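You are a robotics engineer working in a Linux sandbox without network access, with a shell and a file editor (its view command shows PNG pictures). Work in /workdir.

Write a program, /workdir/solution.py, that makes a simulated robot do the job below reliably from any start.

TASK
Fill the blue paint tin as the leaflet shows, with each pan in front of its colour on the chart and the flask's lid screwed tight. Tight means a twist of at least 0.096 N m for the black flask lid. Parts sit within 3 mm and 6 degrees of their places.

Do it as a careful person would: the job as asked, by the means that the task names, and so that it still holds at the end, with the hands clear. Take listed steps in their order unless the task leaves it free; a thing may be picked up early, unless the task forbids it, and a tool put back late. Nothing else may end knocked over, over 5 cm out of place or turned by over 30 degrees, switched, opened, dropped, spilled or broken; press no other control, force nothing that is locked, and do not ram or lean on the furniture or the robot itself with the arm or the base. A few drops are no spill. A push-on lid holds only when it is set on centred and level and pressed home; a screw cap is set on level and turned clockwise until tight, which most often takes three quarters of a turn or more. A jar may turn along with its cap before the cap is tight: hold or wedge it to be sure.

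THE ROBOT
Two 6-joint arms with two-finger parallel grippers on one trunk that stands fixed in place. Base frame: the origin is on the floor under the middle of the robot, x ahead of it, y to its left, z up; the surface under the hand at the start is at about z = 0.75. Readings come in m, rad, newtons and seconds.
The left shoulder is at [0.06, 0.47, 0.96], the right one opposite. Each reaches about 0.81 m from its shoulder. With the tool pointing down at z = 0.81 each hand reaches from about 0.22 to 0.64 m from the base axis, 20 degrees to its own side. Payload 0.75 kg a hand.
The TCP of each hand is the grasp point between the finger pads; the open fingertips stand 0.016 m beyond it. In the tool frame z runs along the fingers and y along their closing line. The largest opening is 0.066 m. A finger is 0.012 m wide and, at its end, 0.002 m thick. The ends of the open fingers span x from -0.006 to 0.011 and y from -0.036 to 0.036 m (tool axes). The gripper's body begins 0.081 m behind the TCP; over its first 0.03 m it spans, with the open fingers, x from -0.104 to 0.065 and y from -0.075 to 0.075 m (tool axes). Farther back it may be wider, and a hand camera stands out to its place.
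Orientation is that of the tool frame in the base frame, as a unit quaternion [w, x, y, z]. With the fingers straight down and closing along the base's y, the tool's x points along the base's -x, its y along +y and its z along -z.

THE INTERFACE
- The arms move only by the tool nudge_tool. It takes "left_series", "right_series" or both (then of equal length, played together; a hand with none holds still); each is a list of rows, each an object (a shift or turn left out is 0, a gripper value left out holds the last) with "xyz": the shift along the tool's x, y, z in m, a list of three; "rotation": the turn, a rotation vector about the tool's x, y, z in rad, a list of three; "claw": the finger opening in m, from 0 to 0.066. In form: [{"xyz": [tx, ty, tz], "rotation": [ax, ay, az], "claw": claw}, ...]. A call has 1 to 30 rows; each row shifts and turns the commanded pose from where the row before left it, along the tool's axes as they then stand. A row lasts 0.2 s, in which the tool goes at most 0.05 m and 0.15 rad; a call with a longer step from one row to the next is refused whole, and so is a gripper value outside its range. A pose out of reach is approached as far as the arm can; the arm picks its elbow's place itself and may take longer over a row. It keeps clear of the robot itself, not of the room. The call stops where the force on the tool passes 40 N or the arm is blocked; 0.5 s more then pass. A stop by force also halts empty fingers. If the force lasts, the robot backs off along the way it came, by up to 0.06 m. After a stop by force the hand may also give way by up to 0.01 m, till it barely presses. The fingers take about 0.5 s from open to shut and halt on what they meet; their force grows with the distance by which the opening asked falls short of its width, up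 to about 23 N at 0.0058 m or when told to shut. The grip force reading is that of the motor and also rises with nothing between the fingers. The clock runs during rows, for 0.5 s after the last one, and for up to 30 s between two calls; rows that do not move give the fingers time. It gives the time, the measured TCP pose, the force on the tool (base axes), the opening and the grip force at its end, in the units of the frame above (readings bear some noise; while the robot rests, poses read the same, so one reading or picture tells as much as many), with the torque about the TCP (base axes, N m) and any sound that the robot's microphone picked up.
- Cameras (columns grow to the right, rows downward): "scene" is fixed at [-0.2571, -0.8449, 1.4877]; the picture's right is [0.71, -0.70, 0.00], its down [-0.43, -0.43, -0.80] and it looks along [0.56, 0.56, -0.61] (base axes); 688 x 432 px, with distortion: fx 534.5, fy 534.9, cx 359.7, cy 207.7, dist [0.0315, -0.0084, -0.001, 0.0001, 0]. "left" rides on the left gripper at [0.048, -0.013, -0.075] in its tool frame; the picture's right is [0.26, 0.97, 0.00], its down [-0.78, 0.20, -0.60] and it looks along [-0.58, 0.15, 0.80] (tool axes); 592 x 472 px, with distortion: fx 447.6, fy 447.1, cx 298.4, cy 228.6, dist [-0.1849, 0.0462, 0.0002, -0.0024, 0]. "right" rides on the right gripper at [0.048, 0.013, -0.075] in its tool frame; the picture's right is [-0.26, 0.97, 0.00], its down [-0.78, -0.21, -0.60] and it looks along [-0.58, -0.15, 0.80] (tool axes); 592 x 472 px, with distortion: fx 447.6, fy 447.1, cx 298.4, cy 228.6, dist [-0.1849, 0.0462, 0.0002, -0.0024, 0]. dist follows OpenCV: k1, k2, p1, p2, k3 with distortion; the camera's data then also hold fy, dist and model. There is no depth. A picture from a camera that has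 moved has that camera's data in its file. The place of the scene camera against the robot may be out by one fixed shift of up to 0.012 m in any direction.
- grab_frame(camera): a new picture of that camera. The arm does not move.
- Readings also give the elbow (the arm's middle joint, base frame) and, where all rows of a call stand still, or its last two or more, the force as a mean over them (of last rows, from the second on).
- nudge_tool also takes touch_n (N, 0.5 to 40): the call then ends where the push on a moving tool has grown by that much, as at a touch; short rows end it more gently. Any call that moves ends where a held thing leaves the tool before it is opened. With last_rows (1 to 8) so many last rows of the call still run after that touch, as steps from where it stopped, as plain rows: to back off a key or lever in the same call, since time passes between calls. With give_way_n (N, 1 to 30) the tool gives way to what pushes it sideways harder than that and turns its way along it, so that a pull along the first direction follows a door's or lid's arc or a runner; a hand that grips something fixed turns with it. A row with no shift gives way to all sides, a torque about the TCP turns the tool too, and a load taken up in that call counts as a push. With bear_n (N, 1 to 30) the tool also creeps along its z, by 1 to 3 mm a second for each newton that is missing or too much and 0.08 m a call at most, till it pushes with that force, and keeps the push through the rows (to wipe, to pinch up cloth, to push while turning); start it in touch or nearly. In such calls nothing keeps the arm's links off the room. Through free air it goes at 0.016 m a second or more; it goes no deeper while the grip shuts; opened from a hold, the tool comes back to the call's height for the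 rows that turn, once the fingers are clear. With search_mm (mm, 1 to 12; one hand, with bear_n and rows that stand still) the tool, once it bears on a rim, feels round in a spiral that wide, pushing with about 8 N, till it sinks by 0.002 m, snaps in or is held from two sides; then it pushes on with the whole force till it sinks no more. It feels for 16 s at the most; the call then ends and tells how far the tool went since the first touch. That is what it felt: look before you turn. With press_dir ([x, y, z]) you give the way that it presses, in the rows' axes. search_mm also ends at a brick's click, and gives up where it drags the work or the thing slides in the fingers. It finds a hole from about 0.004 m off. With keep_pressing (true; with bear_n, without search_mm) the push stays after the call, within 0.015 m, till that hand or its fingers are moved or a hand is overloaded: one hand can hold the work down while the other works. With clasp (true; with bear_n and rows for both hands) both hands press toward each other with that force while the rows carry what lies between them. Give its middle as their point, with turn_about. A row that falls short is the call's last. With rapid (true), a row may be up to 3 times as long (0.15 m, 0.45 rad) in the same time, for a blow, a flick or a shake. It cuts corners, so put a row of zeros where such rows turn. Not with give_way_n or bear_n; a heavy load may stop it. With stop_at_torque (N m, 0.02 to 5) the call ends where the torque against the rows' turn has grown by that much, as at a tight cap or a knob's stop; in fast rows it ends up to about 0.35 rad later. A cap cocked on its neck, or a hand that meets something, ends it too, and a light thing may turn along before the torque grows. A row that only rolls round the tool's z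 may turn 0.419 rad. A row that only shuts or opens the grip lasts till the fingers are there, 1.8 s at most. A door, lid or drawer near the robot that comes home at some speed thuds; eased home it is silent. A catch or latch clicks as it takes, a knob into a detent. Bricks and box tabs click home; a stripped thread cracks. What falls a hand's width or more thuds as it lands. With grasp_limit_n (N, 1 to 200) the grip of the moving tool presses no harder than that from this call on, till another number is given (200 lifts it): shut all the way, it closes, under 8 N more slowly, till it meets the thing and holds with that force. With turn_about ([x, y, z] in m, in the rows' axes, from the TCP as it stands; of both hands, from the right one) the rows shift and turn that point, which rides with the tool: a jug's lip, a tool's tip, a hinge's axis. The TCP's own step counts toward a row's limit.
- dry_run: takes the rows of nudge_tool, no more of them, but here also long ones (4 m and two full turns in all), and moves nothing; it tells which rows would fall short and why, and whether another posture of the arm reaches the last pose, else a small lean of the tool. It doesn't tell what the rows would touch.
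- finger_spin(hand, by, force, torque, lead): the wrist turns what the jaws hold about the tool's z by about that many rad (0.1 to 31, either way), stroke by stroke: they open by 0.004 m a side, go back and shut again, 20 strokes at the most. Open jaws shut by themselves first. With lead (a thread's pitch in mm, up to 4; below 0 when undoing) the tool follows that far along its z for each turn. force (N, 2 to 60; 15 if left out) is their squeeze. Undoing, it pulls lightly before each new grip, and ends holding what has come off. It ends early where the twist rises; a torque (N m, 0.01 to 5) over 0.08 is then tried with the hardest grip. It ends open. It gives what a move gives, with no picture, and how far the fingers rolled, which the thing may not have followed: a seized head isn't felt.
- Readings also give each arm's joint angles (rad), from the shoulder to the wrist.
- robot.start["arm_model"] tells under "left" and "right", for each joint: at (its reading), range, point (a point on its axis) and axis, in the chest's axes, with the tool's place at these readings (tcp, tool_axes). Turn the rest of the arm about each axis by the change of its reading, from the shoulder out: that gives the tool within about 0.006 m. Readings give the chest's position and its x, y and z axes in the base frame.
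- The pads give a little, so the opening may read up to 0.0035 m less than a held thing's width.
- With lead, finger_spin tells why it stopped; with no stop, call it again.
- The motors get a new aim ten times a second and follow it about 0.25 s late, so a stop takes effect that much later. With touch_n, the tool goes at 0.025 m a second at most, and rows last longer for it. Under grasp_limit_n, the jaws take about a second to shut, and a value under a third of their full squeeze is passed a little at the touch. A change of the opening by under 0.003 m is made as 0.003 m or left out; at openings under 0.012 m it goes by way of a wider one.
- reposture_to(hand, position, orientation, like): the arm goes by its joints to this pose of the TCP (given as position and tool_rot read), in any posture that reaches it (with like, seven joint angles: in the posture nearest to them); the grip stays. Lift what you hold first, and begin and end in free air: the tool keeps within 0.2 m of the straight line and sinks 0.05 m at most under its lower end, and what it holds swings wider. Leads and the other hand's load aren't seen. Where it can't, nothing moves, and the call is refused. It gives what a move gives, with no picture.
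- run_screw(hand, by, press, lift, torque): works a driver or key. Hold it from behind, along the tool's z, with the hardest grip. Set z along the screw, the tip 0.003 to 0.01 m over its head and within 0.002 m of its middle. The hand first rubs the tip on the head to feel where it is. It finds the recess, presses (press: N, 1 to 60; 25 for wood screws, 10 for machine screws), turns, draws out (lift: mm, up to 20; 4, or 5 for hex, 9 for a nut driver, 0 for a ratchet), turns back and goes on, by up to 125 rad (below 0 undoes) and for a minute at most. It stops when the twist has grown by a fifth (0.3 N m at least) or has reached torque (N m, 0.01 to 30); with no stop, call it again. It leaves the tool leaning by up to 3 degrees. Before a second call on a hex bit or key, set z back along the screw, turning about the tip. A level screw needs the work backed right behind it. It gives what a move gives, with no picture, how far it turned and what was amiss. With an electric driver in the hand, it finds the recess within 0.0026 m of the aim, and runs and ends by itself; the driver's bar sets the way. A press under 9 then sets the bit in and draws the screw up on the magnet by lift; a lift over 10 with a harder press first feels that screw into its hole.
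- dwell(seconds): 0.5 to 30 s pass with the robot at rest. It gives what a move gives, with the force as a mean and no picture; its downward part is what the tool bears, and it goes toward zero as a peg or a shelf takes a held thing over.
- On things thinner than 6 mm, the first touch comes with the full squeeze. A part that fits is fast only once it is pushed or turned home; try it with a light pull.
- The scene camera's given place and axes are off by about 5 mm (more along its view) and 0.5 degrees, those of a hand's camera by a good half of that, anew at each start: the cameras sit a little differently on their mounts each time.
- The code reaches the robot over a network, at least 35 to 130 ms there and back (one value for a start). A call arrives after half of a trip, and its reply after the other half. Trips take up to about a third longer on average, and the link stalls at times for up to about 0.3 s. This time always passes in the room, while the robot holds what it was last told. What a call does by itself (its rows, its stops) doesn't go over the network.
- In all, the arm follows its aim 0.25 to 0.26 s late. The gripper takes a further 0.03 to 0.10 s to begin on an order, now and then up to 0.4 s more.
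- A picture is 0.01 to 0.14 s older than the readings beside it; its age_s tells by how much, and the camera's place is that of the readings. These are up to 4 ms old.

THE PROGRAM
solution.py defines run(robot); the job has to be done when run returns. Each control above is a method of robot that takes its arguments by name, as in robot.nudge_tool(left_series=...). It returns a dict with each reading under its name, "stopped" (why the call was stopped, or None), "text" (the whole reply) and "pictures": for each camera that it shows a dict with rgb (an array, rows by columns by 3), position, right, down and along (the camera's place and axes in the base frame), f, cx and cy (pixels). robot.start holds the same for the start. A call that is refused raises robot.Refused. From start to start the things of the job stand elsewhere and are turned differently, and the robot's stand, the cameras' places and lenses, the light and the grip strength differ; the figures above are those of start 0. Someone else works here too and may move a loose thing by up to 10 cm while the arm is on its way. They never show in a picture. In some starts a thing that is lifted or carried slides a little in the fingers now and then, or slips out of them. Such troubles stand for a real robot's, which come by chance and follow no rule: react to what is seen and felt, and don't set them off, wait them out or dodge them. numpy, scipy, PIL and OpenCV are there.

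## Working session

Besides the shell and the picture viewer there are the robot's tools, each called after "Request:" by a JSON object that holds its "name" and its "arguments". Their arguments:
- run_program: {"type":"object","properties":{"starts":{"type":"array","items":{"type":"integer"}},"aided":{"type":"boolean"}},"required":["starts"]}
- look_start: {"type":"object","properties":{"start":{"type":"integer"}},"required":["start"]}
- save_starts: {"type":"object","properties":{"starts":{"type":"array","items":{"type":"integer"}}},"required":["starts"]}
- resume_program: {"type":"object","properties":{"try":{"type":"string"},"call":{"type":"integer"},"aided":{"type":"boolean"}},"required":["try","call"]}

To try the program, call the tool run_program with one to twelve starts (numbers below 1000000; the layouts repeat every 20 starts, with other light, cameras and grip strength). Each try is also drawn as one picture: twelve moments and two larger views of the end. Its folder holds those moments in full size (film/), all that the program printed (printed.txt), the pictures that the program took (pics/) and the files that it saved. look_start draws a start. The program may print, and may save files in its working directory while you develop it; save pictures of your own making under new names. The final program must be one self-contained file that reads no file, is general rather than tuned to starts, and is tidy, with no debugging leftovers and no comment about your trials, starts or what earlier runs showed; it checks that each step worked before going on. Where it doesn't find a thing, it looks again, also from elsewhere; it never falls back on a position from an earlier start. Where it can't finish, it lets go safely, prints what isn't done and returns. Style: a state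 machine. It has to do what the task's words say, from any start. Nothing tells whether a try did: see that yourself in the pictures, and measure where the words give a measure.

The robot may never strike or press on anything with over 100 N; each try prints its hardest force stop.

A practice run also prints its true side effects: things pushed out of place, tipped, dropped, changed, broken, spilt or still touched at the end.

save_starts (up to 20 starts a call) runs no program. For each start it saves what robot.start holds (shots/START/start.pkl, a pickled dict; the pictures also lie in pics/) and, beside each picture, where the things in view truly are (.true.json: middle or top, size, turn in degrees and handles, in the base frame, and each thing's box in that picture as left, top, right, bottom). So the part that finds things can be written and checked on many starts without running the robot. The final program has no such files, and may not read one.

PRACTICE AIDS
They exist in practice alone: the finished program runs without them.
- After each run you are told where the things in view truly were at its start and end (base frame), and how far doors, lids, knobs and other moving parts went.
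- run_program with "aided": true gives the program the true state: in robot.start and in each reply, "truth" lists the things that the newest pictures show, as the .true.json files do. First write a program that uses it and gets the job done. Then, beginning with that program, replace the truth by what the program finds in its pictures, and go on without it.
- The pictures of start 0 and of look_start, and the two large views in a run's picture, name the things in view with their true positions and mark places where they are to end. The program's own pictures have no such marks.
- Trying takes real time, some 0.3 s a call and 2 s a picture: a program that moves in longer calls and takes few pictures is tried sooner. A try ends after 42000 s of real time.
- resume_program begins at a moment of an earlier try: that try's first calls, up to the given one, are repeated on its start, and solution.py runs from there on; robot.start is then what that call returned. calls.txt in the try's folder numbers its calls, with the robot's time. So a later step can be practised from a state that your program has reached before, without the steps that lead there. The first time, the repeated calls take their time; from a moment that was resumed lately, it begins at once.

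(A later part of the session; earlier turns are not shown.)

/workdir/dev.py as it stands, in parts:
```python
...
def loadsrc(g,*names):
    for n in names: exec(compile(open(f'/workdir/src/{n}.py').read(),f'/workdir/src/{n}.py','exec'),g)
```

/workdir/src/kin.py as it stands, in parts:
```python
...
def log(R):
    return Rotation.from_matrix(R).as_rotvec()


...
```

Request:
{"name": "run_program", "arguments": {"starts": [2], "aided": true}}

```text
start 2: the program ran to its end; ended at 166 s after 120 calls; force stops 0; side effects: none; picture: runs/011_start2/film.png
truly, at the start (base frame, m): yellow paint pan middle [0.383, -0.175, 0.762], turned -85.0 degrees; orange paint pan middle [0.443, 0.215, 0.762], turned -97.0 degrees; red paint pan middle [0.443, -0.115, 0.762], turned -87.0 degrees; purple paint pan middle [0.383, 0.275, 0.762], turned -90.0 degrees; blue paint pan middle [0.383, -0.115, 0.762], turned -94.0 degrees; teal paint pan middle [0.443, 0.275, 0.762], turned -82.0 degrees; green paint pan middle [0.368, 0.197, 0.762], turned 58.0 degrees; brown paint pan middle [0.443, -0.175, 0.762], turned -84.0 degrees; red travel brush middle [0.517, 0.258, 0.77], turned -32.0 degrees; square water flask middle [0.517, -0.125, 0.774], turned -90.0 degrees; black flask lid middle [0.517, -0.195, 0.763], turned -90.0 degrees; blue paint tin middle [0.402, 0.05, 0.769], turned -90.0 degrees; paint parts board middle [0.455, 0.05, 0.761], turned -90.0 degrees; paint tin lid middle [0.506, 0.05, 0.762], turned to 180.0 degrees (shut 0.0, open 180.0); paint rag middle [0.683, 0.122, 0.759], its own corners [[0.762, 0.178, 0.754], [0.776, 0.094, 0.753], [0.624, 0.027, 0.753], [0.599, 0.191, 0.754]], 80% lying open
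truly, at the end (base frame, m): yellow paint pan middle [0.383, -0.175, 0.762], turned -85.0 degrees; orange paint pan middle [0.443, 0.215, 0.762], turned -97.0 degrees; red paint pan middle [0.443, -0.115, 0.762], turned -87.0 degrees; purple paint pan middle [0.383, 0.275, 0.762], turned -90.0 degrees; blue paint pan middle [0.383, -0.115, 0.762], turned -94.0 degrees; teal paint pan middle [0.443, 0.275, 0.762], turned -82.0 degrees; green paint pan middle [0.368, 0.197, 0.762], turned 58.0 degrees; brown paint pan middle [0.443, -0.175, 0.762], turned -84.0 degrees; red travel brush middle [0.517, 0.258, 0.77], turned -32.0 degrees; square water flask middle [0.517, -0.125, 0.774], turned -90.0 degrees; black flask lid middle [0.517, -0.195, 0.763], turned -90.0 degrees; blue paint tin middle [0.402, 0.05, 0.769], turned -90.0 degrees; paint parts board middle [0.455, 0.05, 0.761], turned -90.0 degrees; paint tin lid middle [0.506, 0.05, 0.762], turned to 180.0 degrees (shut 0.0, open 180.0); paint rag middle [0.683, 0.122, 0.759], its own corners [[0.762, 0.178, 0.754], [0.776, 0.094, 0.753], [0.624, 0.027, 0.753], [0.599, 0.191, 0.754]], 80% lying open; ruler middle [0.77, 0.325, 0.751], turned -2.0 degrees
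truly, parts that move: paint tin lid turns from 0 (shut) to 180 (open) degrees: 180 at the start, 180 to 180 on the way, 180 at the end
```

```bash
cd /workdir; cat > an5.py <<'E'
from dev import *
loadsrc(globals(),'kin','vis')
np.set_printoptions(precision=1,suppress=True,linewidth=250,formatter={'float':lambda x:f'{x:6.1f}'})
LOG=[l for l in pickle.load(open(sys.argv[1]+'/log.pkl','rb')) if 'tag' in l]
a0=LOG[0]['aims'][-1];print(a0*1000)
for i,l in enumerate(LOG[:int(sys.argv[2])]):
    a=l['aims'][-1]
    print(f'{i:3}',l['tag'],'aim',(a-a0)*1e3,'q',(l['q']-a0)*1e3,'lag',(l['q']-a)*1e3)
E
python3 an5.py runs/011_start2 76
```

```text
[ 590.2  521.9 1557.9    0.0 1053.3 -980.6]
  0 j4 aim [   0.0    0.0    0.0    0.0    0.0    0.0] q [   3.7   -3.1   -0.8    7.8   10.8   -0.3] lag [   3.7   -3.1   -0.8    7.8   10.8   -0.3]
  1 j4 aim [   0.0    0.0    0.0   10.0    0.0    0.0] q [   3.5   -3.3   -0.0   17.0   10.5   -1.0] lag [   3.5   -3.3   -0.0    7.0   10.5   -1.0]
  2 j4 aim [   0.0    0.0    0.0   20.0    0.0    0.0] q [   3.6   -3.3   -0.1   27.0   11.1   -0.7] lag [   3.6   -3.3   -0.1    7.0   11.1   -0.7]
  3 j4 aim [   0.0    0.0    0.0   30.0    0.0    0.0] q [   3.3   -3.1   -0.4   36.1   11.3   -0.2] lag [   3.3   -3.1   -0.4    6.1   11.3   -0.2]
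  4 j4 aim [   0.0    0.0    0.0   40.0    0.0    0.0] q [   3.3   -3.3    0.0   45.5   10.6    0.2] lag [   3.3   -3.3    0.0    5.5   10.6    0.2]
  5 j4 aim [   0.0    0.0    0.0   30.0    0.0    0.0] q [   3.3   -3.1   -0.2   38.7    8.6    0.4] lag [   3.3   -3.1   -0.2    8.7    8.6    0.4]
  6 j4 aim [   0.0    0.0    0.0   20.0    0.0    0.0] q [   3.5   -3.5   -0.2   31.7    5.5   -0.5] lag [   3.5   -3.5   -0.2   11.7    5.5   -0.5]
  7 j4 aim [   0.0    0.0    0.0   10.0    0.0    0.0] q [   3.8   -3.4   -0.2   19.5    0.6   -0.3] lag [   3.8   -3.4   -0.2    9.5    0.6   -0.3]
  8 j4 aim [   0.0    0.0    0.0    0.0    0.0    0.0] q [   3.6   -3.4    0.1    8.4    4.8   -1.6] lag [   3.6   -3.4    0.1    8.4    4.8   -1.6]
  9 j4 aim [   0.0    0.0    0.0  -10.0    0.0    0.0] q [   3.4   -3.2    0.1   -2.3    3.1   -1.9] lag [   3.4   -3.2    0.1    7.7    3.1   -1.9]
 10 j4 aim [   0.0    0.0    0.0  -20.0    0.0    0.0] q [   3.4   -2.9   -0.7  -10.0    4.7   -2.7] lag [   3.4   -2.9   -0.7   10.0    4.7   -2.7]
 11 j4 aim [   0.0    0.0    0.0  -10.0    0.0    0.0] q [   2.7   -2.9   -0.3   -0.8    0.7   -1.3] lag [   2.7   -2.9   -0.3    9.2    0.7   -1.3]
 12 j4 aim [   0.0    0.0    0.0    0.0    0.0    0.0] q [   2.7   -2.9   -0.3   -0.8    0.7   -1.3] lag [   2.7   -2.9   -0.3   -0.8    0.7   -1.3]
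 13 j1 aim [   0.0    0.0    0.0    0.0    0.0    0.0] q [   2.7   -2.9   -0.3   -0.8    0.7   -1.3] lag [   2.7   -2.9   -0.3   -0.8    0.7   -1.3]
 14 j1 aim [  10.0    0.0    0.0    0.0    0.0    0.0] q [   4.2   -3.3    0.1    7.4    0.5   -2.3] lag [  -5.8   -3.3    0.1    7.4    0.5   -2.3]
 15 j1 aim [  20.0    0.0    0.0    0.0    0.0    0.0] q [  14.0   -3.1   -0.4    7.7    5.8   -1.8] lag [  -6.0   -3.1   -0.4    7.7    5.8   -1.8]
 16 j1 aim [  30.0    0.0    0.0    0.0    0.0    0.0] q [  25.5   -3.0   -0.0    6.9    3.9   -3.4] lag [  -4.5   -3.0   -0.0    6.9    3.9   -3.4]
 17 j1 aim [  40.0    0.0    0.0    0.0    0.0    0.0] q [  33.7   -3.4    0.6    8.0    0.5   -3.7] lag [  -6.3   -3.4    0.6    8.0    0.5   -3.7]
 18 j1 aim [  30.0    0.0    0.0    0.0    0.0    0.0] q [  33.8   -3.4    0.2    8.3    3.9   -4.9] lag [   3.8   -3.4    0.2    8.3    3.9   -4.9]
 19 j1 aim [  20.0    0.0    0.0    0.0    0.0    0.0] q [  22.6   -3.4    0.7    7.8   -1.8   -4.7] lag [   2.6   -3.4    0.7    7.8   -1.8   -4.7]
 20 j1 aim [  10.0    0.0    0.0    0.0    0.0    0.0] q [  14.1   -2.6   -0.7    6.6    4.5   -5.7] lag [   4.1   -2.6   -0.7    6.6    4.5   -5.7]
 21 j1 aim [   0.0    0.0    0.0    0.0    0.0    0.0] q [   3.5   -2.7   -0.3    7.2    2.5   -5.5] lag [   3.5   -2.7   -0.3    7.2    2.5   -5.5]
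 22 j1 aim [ -10.0    0.0    0.0   -0.0    0.0    0.0] q [  -4.7   -2.7   -1.1    6.6    3.7   -5.3] lag [   5.3   -2.7   -1.1    6.6    3.7   -5.3]
 23 j1 aim [ -20.0    0.0    0.0   -0.0    0.0    0.0] q [ -16.6   -2.3   -0.7    7.3   -0.9   -5.1] lag [   3.4   -2.3   -0.7    7.3   -0.9   -5.1]
 24 j1 aim [ -10.0    0.0    0.0   -0.0    0.0    0.0] q [ -14.9   -3.1   -0.3    6.7    3.8   -3.7] lag [  -4.9   -3.1   -0.3    6.7    3.8   -3.7]
 25 j1 aim [   0.0    0.0    0.0    0.0    0.0    0.0] q [  -3.4   -2.6   -0.5    7.5    7.2   -3.8] lag [  -3.4   -2.6   -0.5    7.5    7.2   -3.8]
 26 j6 aim [   0.0    0.0    0.0    0.0    0.0    0.0] q [  -3.4   -2.6   -0.5    7.5    7.2   -3.8] lag [  -3.4   -2.6   -0.5    7.5    7.2   -3.8]
 27 j6 aim [   0.0    0.0    0.0    0.0    0.0   10.0] q [  -3.4   -2.6   -0.5    7.1    4.4    1.6] lag [  -3.4   -2.6   -0.5    7.1    4.4   -8.4]
 28 j6 aim [   0.0    0.0    0.0    0.0    0.0   20.0] q [  -3.5   -2.8   -0.3    7.4    0.7    6.8] lag [  -3.5   -2.8   -0.3    7.4    0.7  -13.2]
 29 j6 aim [   0.0    0.0    0.0    0.0    0.0   30.0] q [  -3.1   -2.8   -0.3    7.2    5.4   24.6] lag [  -3.1   -2.8   -0.3    7.2    5.4   -5.4]
 30 j6 aim [   0.0    0.0    0.0    0.0    0.0   40.0] q [  -3.1   -2.7   -0.7    7.4    3.8   29.8] lag [  -3.1   -2.7   -0.7    7.4    3.8  -10.2]
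 31 j6 aim [   0.0    0.0    0.0    0.0    0.0   30.0] q [  -3.2   -2.8   -0.4    7.4    4.6   26.2] lag [  -3.2   -2.8   -0.4    7.4    4.6   -3.8]
 32 j6 aim [   0.0    0.0    0.0    0.0    0.0   20.0] q [  -3.3   -2.6   -0.5    7.3    2.3   22.7] lag [  -3.3   -2.6   -0.5    7.3    2.3    2.7]
 33 j6 aim [   0.0    0.0    0.0    0.0    0.0   10.0] q [  -3.2   -2.8   -0.4    6.9    7.3   10.5] lag [  -3.2   -2.8   -0.4    6.9    7.3    0.5]
 34 j6 aim [   0.0    0.0    0.0    0.0    0.0    0.0] q [  -3.0   -2.5   -0.7    7.3    2.2   -3.6] lag [  -3.0   -2.5   -0.7    7.3    2.2   -3.6]
 35 j6 aim [   0.0    0.0    0.0   -0.0    0.0  -10.0] q [  -3.1   -2.6   -0.6    7.5    1.7   -9.5] lag [  -3.1   -2.6   -0.6    7.5    1.7    0.5]
 36 j6 aim [   0.0    0.0    0.0   -0.0    0.0  -20.0] q [  -3.5   -3.0   -1.0    7.4    7.7  -17.8] lag [  -3.5   -3.0   -1.0    7.4    7.7    2.2]
 37 j6 aim [   0.0    0.0    0.0   -0.0    0.0  -10.0] q [  -3.5   -3.0   -1.0    7.1    4.8  -17.2] lag [  -3.5   -3.0   -1.0    7.1    4.8   -7.2]
 38 j6 aim [   0.0    0.0    0.0    0.0    0.0    0.0] q [  -3.1   -2.7   -0.6    6.5   -1.6   -8.1] lag [  -3.1   -2.7   -0.6    6.5   -1.6   -8.1]
 39 j5 aim [   0.0    0.0    0.0    0.0    0.0    0.0] q [  -3.2   -2.7   -0.5    6.4   -1.5   -8.2] lag [  -3.2   -2.7   -0.5    6.4   -1.5   -8.2]
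 40 j5 aim [   0.0    0.0    0.0    0.0   10.0    0.0] q [  -3.4   -2.8   -0.3    7.1    5.4   -7.2] lag [  -3.4   -2.8   -0.3    7.1   -4.6   -7.2]
 41 j5 aim [   0.0    0.0    0.0    0.0   20.0    0.0] q [  -3.8   -2.6   -0.6    6.9   14.4   -7.3] lag [  -3.8   -2.6   -0.6    6.9   -5.6   -7.3]
 42 j5 aim [   0.0    0.0    0.0    0.0   30.0    0.0] q [  -3.3   -2.7   -0.9    6.4   32.1   -6.9] lag [  -3.3   -2.7   -0.9    6.4    2.1   -6.9]
 43 j5 aim [   0.0    0.0    0.0    0.0   40.0    0.0] q [  -3.2   -2.7   -0.7    6.5   42.2   -6.9] lag [  -3.2   -2.7   -0.7    6.5    2.2   -6.9]
 44 j5 aim [   0.0    0.0    0.0    0.0   30.0    0.0] q [  -3.4   -2.8   -1.0    6.1   33.4   -6.9] lag [  -3.4   -2.8   -1.0    6.1    3.4   -6.9]
 45 j5 aim [   0.0    0.0    0.0    0.0   20.0    0.0] q [  -2.9   -2.9   -0.7    6.2   26.9   -6.8] lag [  -2.9   -2.9   -0.7    6.2    6.9   -6.8]
 46 j5 aim [   0.0    0.0    0.0    0.0   10.0    0.0] q [  -3.3   -2.7   -0.7    7.9   16.0   -7.3] lag [  -3.3   -2.7   -0.7    7.9    6.0   -7.3]
 47 j5 aim [   0.0    0.0    0.0    0.0    0.0    0.0] q [  -3.2   -2.7   -0.7    7.3    5.2   -7.1] lag [  -3.2   -2.7   -0.7    7.3    5.2   -7.1]
 48 j5 aim [   0.0    0.0    0.0   -0.0  -10.0    0.0] q [  -3.1   -2.5   -0.5    7.7   -9.2   -7.2] lag [  -3.1   -2.5   -0.5    7.7    0.8   -7.2]
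 49 j5 aim [   0.0    0.0    0.0   -0.0  -20.0    0.0] q [  -3.2   -2.5   -0.8    7.8  -10.5   -7.2] lag [  -3.2   -2.5   -0.8    7.8    9.5   -7.2]
 50 j5 aim [   0.0    0.0    0.0   -0.0  -10.0    0.0] q [  -3.1   -2.5   -0.5    7.5   -7.2   -7.2] lag [  -3.1   -2.5   -0.5    7.5    2.8   -7.2]
 51 j5 aim [   0.0    0.0    0.0    0.0    0.0    0.0] q [  -3.5   -2.8   -0.7    7.9   -4.7   -7.4] lag [  -3.5   -2.8   -0.7    7.9   -4.7   -7.4]
 52 rand aim [   3.3  -11.5  -18.4   -9.7    6.3    9.9] q [  -0.8   -1.9  -10.1    0.4    9.2   -1.8] lag [  -4.1    9.6    8.2   10.1    3.0  -11.7]
 53 rest aim [   3.3  -11.5  -18.4   -9.7    6.3    9.9] q [  -0.8   -1.9  -10.1    0.4    9.2   -1.8] lag [  -4.1    9.6    8.2   10.1    3.0  -11.7]
 54 rand aim [   2.6   11.5    1.7    8.7    6.3  -11.9] q [   0.7    5.3   -4.8   14.1    9.5   -8.6] lag [  -1.8   -6.1   -6.6    5.4    3.2    3.3]
 55 rand aim [   8.6  -23.3    9.2   -6.5    7.3    1.0] q [   3.5   -6.1   -0.2    3.4   11.4   -5.3] lag [  -5.1   17.2   -9.4    9.9    4.1   -6.3]
 56 rand aim [  -4.8   -3.9  -18.9   -7.5    3.4    3.5] q [  -0.7   -6.3  -14.0   -1.9    6.8   -0.1] lag [   4.2   -2.4    4.9    5.6    3.4   -3.6]
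 57 rand aim [   2.8   -5.8   19.9    9.6    3.7    3.6] q [  -0.9   -7.1    8.2   16.1    4.9   -0.4] lag [  -3.7   -1.3  -11.7    6.5    1.2   -4.0]
 58 rand aim [   4.5   -5.6  -14.6    4.4    0.5   -4.6] q [   1.1   -6.6  -11.4   12.0    9.0   -2.7] lag [  -3.4   -1.0    3.2    7.5    8.5    1.8]
 59 rand aim [  -0.3   19.5   17.4   -2.8    1.4   -4.3] q [   1.4   15.3    3.0   10.6    5.3  -10.0] lag [   1.8   -4.1  -14.3   13.4    3.9   -5.7]
 60 rand aim [   2.3   -8.1   -4.3    7.8   -5.5    3.0] q [   1.5   11.2    1.1   13.7    1.0   -8.3] lag [  -0.8   19.3    5.4    5.9    6.5  -11.2]
 61 rand aim [ -10.0   16.6   11.5   -5.2    7.5  -10.6] q [  -5.8   11.0    0.9    4.2    8.9   -8.7] lag [   4.2   -5.7  -10.6    9.4    1.4    1.8]
 62 rand aim [  -3.9  -17.5   -2.0    5.9   -5.4  -10.8] q [  -6.6    1.9   -3.0    9.9    5.3   -9.6] lag [  -2.7   19.4   -1.0    4.0   10.7    1.1]
 63 rand aim [  -2.3  -15.1  -16.4    1.6   -4.0    4.1] q [  -6.4    2.2  -12.8   11.2    3.8   -4.5] lag [  -4.1   17.3    3.6    9.6    7.8   -8.7]
 64 rest aim [  -2.3  -15.1  -16.4    1.6   -4.0    4.1] q [  -6.4    2.2  -12.8   11.2    3.8   -4.5] lag [  -4.1   17.3    3.6    9.6    7.8   -8.7]
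 65 rand aim [  -7.2   22.1   -5.4   -7.9    2.6   10.3] q [  -6.3   10.6   -8.9    1.6    0.5    4.5] lag [   1.0  -11.5   -3.5    9.5   -2.1   -5.8]
 66 rand aim [  -1.4   22.7   -0.0   -1.5    2.4   11.9] q [  -4.1   14.5   -8.4    1.6    5.5    6.6] lag [  -2.6   -8.3   -8.4    3.0    3.1   -5.3]
 67 rand aim [  10.8   -2.0   10.3   -0.1    0.6    6.9] q [   9.1   14.0    2.5    3.1    2.4    5.8] lag [  -1.7   16.0   -7.8    3.1    1.8   -1.0]
 68 rand aim [  -2.0   11.7    8.4    8.6   -7.7    5.5] q [   3.8   13.9    3.7   13.4   -2.8    3.2] lag [   5.8    2.1   -4.7    4.8    4.9   -2.3]
 69 rand aim [  10.3   23.4  -19.4    7.3    9.6   11.0] q [   6.1   18.0  -14.1   14.1   13.1    5.9] lag [  -4.1   -5.4    5.3    6.8    3.5   -5.1]
 70 rand aim [  -8.4   23.6   15.6    6.4   -0.4   -6.4] q [  -0.4   20.5    1.2   12.8    5.3   -1.9] lag [   8.0   -3.1  -14.4    6.4    5.7    4.5]
 71 rand aim [   7.2   21.2   -9.4    0.8   -1.1   10.3] q [   6.8   21.0   -9.8    6.7    3.9    8.9] lag [  -0.4   -0.2   -0.4    5.9    5.1   -1.5]
 72 rand aim [ -11.0   11.6    4.6   -9.4    4.4  -11.6] q [  -5.7   21.4   -9.6   -0.7    6.0   -7.7] lag [   5.3    9.8  -14.2    8.7    1.6    3.9]
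 73 rand aim [   6.2    0.6   17.2   -8.7    6.8  -10.4] q [  -0.3   18.2    6.1    0.1    7.0  -14.4] lag [  -6.5   17.5  -11.0    8.8    0.2   -4.0]
 74 rand aim [  -3.7   -3.5   18.6    1.2   -4.8   -6.2] q [   0.1   16.4    6.7    0.3    0.5  -10.8] lag [   3.8   19.9  -12.0   -1.0    5.3   -4.6]
 75 rest aim [  -3.7   -3.5   18.6    1.2   -4.8   -6.2] q [   0.1   16.4    6.7    0.3    0.5  -10.8] lag [   3.8   19.9  -12.0   -1.0    5.3   -4.6]
```

```bash
cd /workdir && ls && cat build.sh && cat src/kin.py && cat src/vis.py
```

```text
__pycache__
an1.py
an2.py
an3.py
an4.py
an5.py
ba.pkl
ba0.py
ba1.py
build.sh
dev.py
fing0.py
fing1.py
fing2.py
fing3.py
hue.py
kin0.py
lay.py
look1.py
mont.py
pics
runs
shots
solution.py
src
start0
t1.py
t2.py
v
#!/bin/bash
cd /workdir; out=""; for n in "$@"; do out="$out src/$n.py"; done; cat $out > solution.py; python3 -m py_compile solution.py && wc -l solution.py
from collections import namedtuple

import numpy as np
import cv2
from scipy.linalg import block_diag
from scipy.spatial.transform import Rotation

HANDS = ("left", "right")
SIGN = {"left": -1.0, "right": 1.0}
SHOULDER = {"left": np.array([0.06, 0.47, 0.96]), "right": np.array([0.06, -0.47, 0.96])}
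UPPER = np.array([0.05955, 0.0, 0.3])
FOREARM, HAND = 0.3, 0.1997
Q_LOW = np.array([-3.05, -1.81, 0.035, -3.05, -1.83, -3.05])
Q_HIGH = np.array([3.05, 1.22, 3.10, 3.05, 2.19, 3.05])
EX, EY, EZ = np.eye(3)
DOWN = np.diag([-1.0, 1.0, -1.0])


def exp(v):
    return cv2.Rodrigues(np.asarray(v, float).reshape(3, 1))[0]


def log(R):
    return Rotation.from_matrix(R).as_rotvec()


def wrap(a, period=2 * np.pi):
    return (a + period / 2) % period - period / 2


def chain(hand, q):
    """TCP position, tool axes, and each joint's point and axis."""
    s = SIGN[hand]
    R, p = np.eye(3), SHOULDER[hand]
    points, axes = [], []
    links = (0 * EZ, UPPER, 0 * EZ, FOREARM * EZ, 0 * EZ, HAND * EZ)
    for angle, axis, link in zip(q, (s * EZ, EY, EY, s * EZ, EY, s * EZ), links):
        points.append(p)
        axes.append(R @ axis)
        R = R @ exp(axis * angle)
        p = p + R @ link
    return p, R, np.array(points), np.array(axes)


def fk(hand, q):
    return chain(hand, q)[:2]


def jacobian(hand, q):
    p, _, points, axes = chain(hand, q)
    return np.vstack([np.cross(axes, p - points).T, axes.T])


def ik(hand, p, R):
    """Elbow-up joint angles for a TCP pose, or None if it is out of reach."""
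    s = SIGN[hand]
    w = p - HAND * R[:, 2] - SHOULDER[hand]
    upper, bend = np.hypot(UPPER[0], UPPER[2]), np.arctan2(UPPER[0], UPPER[2])
    c = (w @ w - upper ** 2 - FOREARM ** 2) / (2 * upper * FOREARM)
    if abs(c) > 1:
        return None
    elbow = np.arccos(c)
    q1 = s * np.arctan2(w[1], w[0])
    lean = np.arctan2(np.hypot(w[0], w[1]), w[2])
    q2 = lean - np.arctan2(FOREARM * np.sin(elbow), upper + FOREARM * c) - bend
    q3 = elbow + bend
    M = (exp(s * q1 * EZ) @ exp((q2 + q3) * EY)).T @ R
    q5 = np.arccos(np.clip(M[2, 2], -1, 1))
    return np.array([q1, q2, q3, s * np.arctan2(M[1, 2], M[0, 2]), q5, s * np.arctan2(M[2, 1], -M[2, 0])])


def read_joints(hand, reply):
    """Joint angles, sharpened by the finer readings of the TCP and the elbow."""
    q = np.delete(np.array(reply[hand + "_joint angles"], float), 2)
    p, R, points, axes = chain(hand, q)
    J = jacobian(hand, q)
    Je = np.cross(axes, points[2] - points).T * [1, 1, 0, 0, 0, 0]
    w, x, y, z = reply[hand + "_tool_rot"]
    turn = log(Rotation.from_quat([x, y, z, w]).as_matrix() @ R.T)
    A = np.vstack([np.eye(6) / 6e-4, J[:3] / 1e-4, J[3:] / 7e-4, Je / 1e-4])
    b = np.r_[np.zeros(6), (reply[hand + "_position"] - p) / 1e-4, turn / 7e-4,
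              (reply[hand + "_elbow"] - points[2]) / 1e-4]
    return q + np.linalg.lstsq(A, b, rcond=None)[0]


def facing(yaw=0.0, tilt=0.0):
    """Tool axes pointing down, turned by yaw, the fingers leaning away from the camera by tilt."""
    return exp(yaw * EZ) @ exp(-tilt * EY) @ DOWN
MM = 1e-3
LIGHT, CHROMA, WARM, PALE = range(4)


def pose(p, R=np.eye(3)):
    T = np.eye(4)
    T[:3, :3], T[:3, 3] = R, p
    return T


def flat(x, y, z, yaw=0.0):
    """A level pose, its place given in mm."""
    return pose(np.array([x, y, z]) * MM, exp(yaw * EZ))


def inverse(T):
    return pose(-T[:3, :3].T @ T[:3, 3], T[:3, :3].T)


def apply(T, X):
    return np.asarray(X) @ T[:3, :3].T + T[:3, 3]


def step(d):
    return pose(d[:3], exp(d[3:]))


def unstep(T):
    return np.r_[T[:3, 3], log(T[:3, :3])]


def difference(A, B):
    """Shift and turn, in the outer axes, that take B to A."""
    return np.r_[A[:3, 3] - B[:3, 3], log(A[:3, :3] @ B[:3, :3].T)]


def shifted(T, d):
    return pose(T[:3, 3] + d[:3], exp(d[3:]) @ T[:3, :3] if len(d) > 3 else T[:3, :3])


def heading(T):
    return np.arctan2(T[1, 0], T[0, 0])


def cross_matrix(v):
    return np.cross(np.eye(3), v)


def sample(image, uv):
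    uv = np.asarray(uv, np.float32)
    rows = uv.reshape(len(uv), -1, 2)
    out = cv2.remap(image, rows[..., 0], rows[..., 1], cv2.INTER_LINEAR, borderMode=cv2.BORDER_REPLICATE)
    return out.reshape(uv.shape[:-1] + image.shape[2:])


class View:
    """One picture, with the camera's pose T and the channels in which edges are sought."""

    def __init__(self, picture):
        self.focal = np.array([picture["f"], picture.get("fy", picture["f"])], float)
        self.centre = np.array([picture["cx"], picture["cy"]], float)
        self.dist = np.array(picture.get("dist", np.zeros(5)), float)
        u, _, v = np.linalg.svd(np.stack([picture["right"], picture["down"], picture["along"]], 1))
        self.T = pose(picture["position"], u @ v)
        rgb = cv2.GaussianBlur(np.asarray(picture["rgb"], np.float32), (0, 0), 0.7)
        high, low = rgb.max(2), rgb.min(2)
        plain = (high - low < 0.3 * high) & (high >= np.percentile(high, 60))
        white = np.percentile(rgb[plain] if plain.sum() > 500 else rgb.reshape(-1, 3), 80, axis=0)
        self.rgb = (rgb / np.maximum(white, 1)).astype(np.float32)
        self.hsv = cv2.cvtColor(self.rgb, cv2.COLOR_RGB2HSV)
        high, low = self.rgb.max(2), self.rgb.min(2)
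        self.size = np.array(high.shape[::-1])
        self.channels = np.stack([self.rgb.mean(2), high - low, self.rgb[..., 0] - self.rgb[..., 2], low])
        self.masked = np.zeros(high.shape, bool)

    def pixel(self, Y):
        """Pixels of points given in the camera's axes."""
        z = np.maximum(Y[..., 2], 1e-3)
        x, y = np.clip(Y[..., 0] / z, -1.3, 1.3), np.clip(Y[..., 1] / z, -1.3, 1.3)
        k1, k2, p1, p2, k3 = self.dist
        r2 = x * x + y * y
        g = 1 + r2 * (k1 + r2 * (k2 + r2 * k3))
        bent = [x * g + 2 * p1 * x * y + p2 * (r2 + 2 * x * x), y * g + p1 * (r2 + 2 * y * y) + 2 * p2 * x * y]
        return np.stack(bent, -1) * self.focal + self.centre

    def project(self, X):
        return self.pixel(apply(inverse(self.T), X))

    def on_plane(self, uv, z):
        """Where the rays through these pixels meet the level plane at z."""
        K = np.array([[self.focal[0], 0, self.centre[0]], [0, self.focal[1], self.centre[1]], [0, 0, 1]])
        plain = cv2.undistortPointsIter(np.asarray(uv, float).reshape(-1, 1, 2), K, self.dist, None, None,
                                        (cv2.TERM_CRITERIA_COUNT, 15, 0)).reshape(-1, 2)
        rays = np.c_[plain, np.ones(len(plain))] @ self.T[:3, :3].T
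        return self.T[:3, 3] + rays * ((z - self.T[2, 3]) / np.minimum(rays[:, 2], -1e-3))[:, None]

    def inside(self, uv, margin=3):
        return np.all((uv >= margin) & (uv <= self.size - 1 - margin), -1)

    def clear(self, uv):
        i = np.clip(np.round(uv).astype(int), 0, self.size - 1)
        return self.inside(uv) & ~self.masked[i[..., 1], i[..., 0]]

    def cover(self, Y, grow=2):
        """Leaves out the pixels behind the hull of these points (camera's axes)."""
        mask = np.zeros(self.masked.shape, np.uint8)
        hull = cv2.convexHull(np.round(self.pixel(Y)).astype(np.int32))
        cv2.fillConvexPoly(mask, hull, 1)
        cv2.polylines(mask, [hull], True, 1, 2 * grow)
        self.masked = self.masked | (mask > 0)

    def patches(self, mask, z):
        """Middle, heading, length, width and filled share of each patch, laid on the level plane at z."""
        mask = cv2.morphologyEx(mask.astype(np.uint8), cv2.MORPH_OPEN, np.ones((3, 3), np.uint8))
        found = []
        for contour in cv2.findContours(mask, cv2.RETR_EXTERNAL, cv2.CHAIN_APPROX_NONE)[0]:
            if len(contour) < 20:
                continue
            points = (self.on_plane(contour[:, 0], z)[:, :2] / MM).astype(np.float32)
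            middle, (a, b), angle = cv2.minAreaRect(points)
            found.append((np.array(middle), np.radians(angle + 90 * (b > a)), max(a, b), min(a, b),
                          cv2.contourArea(points) / max(a * b, 1e-6)))
        return found


def edge(a, b, high, channel, spacing=2.5, trim=1.0):
    """Rows [point, tangent, side on which the channel is higher, channel] along an edge given in mm."""
    a, b = np.array(a, float), np.array(b, float)
    length = np.linalg.norm(b - a)
    t = (b - a) / length
    s = np.linspace(trim, length - trim, max(2, int(length / spacing)))
    return np.array([np.r_[(a + t * d) * MM, t, high, channel] for d in s])


def frame(x, y, z, hx, hy, inward, channel, **options):
    """The four edges of a level rectangle; inward is 1 if the channel is higher inside it."""
    rows = []
    for s in (-1, 1):
        rows.append(edge((x + s * hx, y - hy, z), (x + s * hx, y + hy, z), -s * inward * EX, channel, **options))
        rows.append(edge((x - hx, y + s * hy, z), (x + hx, y + s * hy, z), -s * inward * EY, channel, **options))
    return np.vstack(rows)


def ring(radius, z, inward, channel, count=40):
    a = np.arange(count) * 2 * np.pi / count
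    out = np.c_[np.cos(a), np.sin(a), 0 * a]
    return np.c_[(out * radius + z * EZ) * MM, np.cross(EZ, out), -inward * out, np.full(count, channel)]


def block(x, y, z0, z1, hx, hy):
    return np.array([[x - hx, y - hy, z0], [x + hx, y + hy, z1]]) * MM


def corners(box):
    return np.array([[box[i, 0], box[j, 1], box[k, 2]] for i in (0, 1) for j in (0, 1) for k in (0, 1)])


def hidden(X, eye, blocks):
    """Which points lie behind one of the blocks, seen from the eye."""
    d = eye - X
    d = d / np.linalg.norm(d, axis=1)[:, None] + 1e-12
    t = (np.asarray(blocks)[None] - (X + d * 0.4 * MM)[:, None, None]) / d[:, None, None]
    near, far = t.min(2).max(2), t.max(2).min(2)
    return np.any(far > np.maximum(near, 0), 1)


def outline(view, C, edges):
    """Pixels and picture normals (toward the higher side) of edges, C taking them to camera axes."""
    uv = view.pixel(apply(C, edges[:, :3]))
    t = view.pixel(apply(C, edges[:, :3] + edges[:, 3:6] * MM)) - uv
    side = view.pixel(apply(C, edges[:, :3] + edges[:, 6:9] * MM)) - uv
    n = np.c_[-t[:, 1], t[:, 0]] / (np.linalg.norm(t, axis=1)[:, None] + 1e-9)
    return uv, n * np.sign(np.sum(n * side, 1))[:, None]


def seek(view, uv, n, channel, reach):
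    """Distance along each normal to the best rising edge, and that edge's strength."""
    s = np.arange(-reach - 2, reach + 3)
    t = np.c_[-n[:, 1], n[:, 0]]
    grid = uv[:, None, None] + s[None, :, None, None] * n[:, None, None] \
        + np.array([-2, 0, 2])[None, None, :, None] * t[:, None, None]
    profile = np.zeros(grid.shape[:2])
    for c in np.unique(channel):
        profile[channel == c] = sample(view.channels[int(c)], grid[channel == c]).mean(2)
    rise = profile[:, 2:] - profile[:, :-2]
    mid = rise[:, 1:-1]
    peak = view.clear(grid[:, 2:-2, 1]) & (mid >= rise[:, :-2]) & (mid >= rise[:, 2:]) & (mid > 0)
    worth = np.where(peak, np.sqrt(np.clip(mid, 0, 0.25)) * np.exp(-0.6 * (s[2:-2] / reach) ** 2), 0)
    k = worth.argmax(1)
    i = np.arange(len(k))
    a, b, c = rise[i, k], rise[i, k + 1], rise[i, k + 2]
    offset = s[2:-2][k] + 0.5 * (a - c) / np.minimum(a - 2 * b + c, -1e-9)
    return np.where(peak[i, k], offset, 0), np.where(peak[i, k], b, 0)


def best_shift(view, uv, n, channel, reach):
    """The shift of the whole outline, in pixels, that puts most of it on edges."""
    s = np.arange(-reach, reach + 1, 2)
    shifts = np.stack(np.meshgrid(s, s), -1).reshape(-1, 2)
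    score = np.zeros(len(shifts))
    for c in np.unique(channel):
        soft = cv2.GaussianBlur(view.channels[int(c)], (0, 0), 2.0)
        at = np.round(uv[channel == c]).astype(int)[:, None] + shifts[None]
        i = np.clip(at, 0, view.size - 1)
        slope = sum(cv2.Sobel(soft, cv2.CV_32F, 1 - k, k)[i[..., 1], i[..., 0]] * n[channel == c, k, None]
                    for k in (0, 1))
        score += (np.tanh(slope / 0.12) * view.clear(at)).sum(0)
    return shifts[np.argmax(score * np.exp(-0.1 * np.sum(shifts ** 2, 1) / reach ** 2))]


Fit = namedtuple("Fit", "C covariance share count")


def align(view, C, model, spread, reaches=(10, 6, 4, 3, 2), search=0):
    """Fits the pose C (model to camera) of a model to the picture's edges.

    model gives the edges seen from an eye. spread is the covariance of the first guess in the
    model's axes, or its six deviations. share is the part of the outline in view that was matched.
    """
    prior = C
    weight = np.linalg.inv(spread if np.ndim(spread) == 2 else np.diag(np.square(spread)))
    for reach in ((0,) if search else ()) + tuple(reaches):
        edges = model(inverse(C)[:3, 3])
        edges = edges[view.clear(view.pixel(apply(C, edges[:, :3])))]
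        if len(edges) < 8:
            return Fit(prior, np.linalg.inv(weight), 0.0, 0)
        uv, n = outline(view, C, edges)
        if reach:
            offset, strength = seek(view, uv, n, edges[:, 9], reach)
        else:
            offset, strength = n @ best_shift(view, uv, n, edges[:, 9], search), np.ones(len(uv))
        goal = np.sum(uv * n, 1) + offset
        trust = np.clip((strength - 0.012) / 0.06, 0, 1)
        for _ in range(3):
            now, *nudged = (np.sum(view.pixel(apply(T, edges[:, :3])) * n, 1) for T in [C] + [C @ N for N in NUDGES])
            J = (np.array(nudged) - now).T / 1e-5
            r = goal - now
            scale = max(0.5, 0.25 * reach, np.median(np.abs(r[trust >= trust.mean()]))) if reach else 20
            w = trust / (1 + (r / scale) ** 2) ** 2 / min(scale, 2) ** 2 / 2
            H = J.T @ (J * w[:, None]) + weight
            C = C @ step(np.linalg.solve(H, J.T @ (w * r) - weight @ unstep(inverse(prior) @ C)))
    count = int(np.sum((np.abs(r) < 1.2) & (trust > 0.1)))
    return Fit(C, np.linalg.inv(H), count / len(edges), count)


NUDGES = [step(d * 1e-5) for d in np.eye(6)]
```

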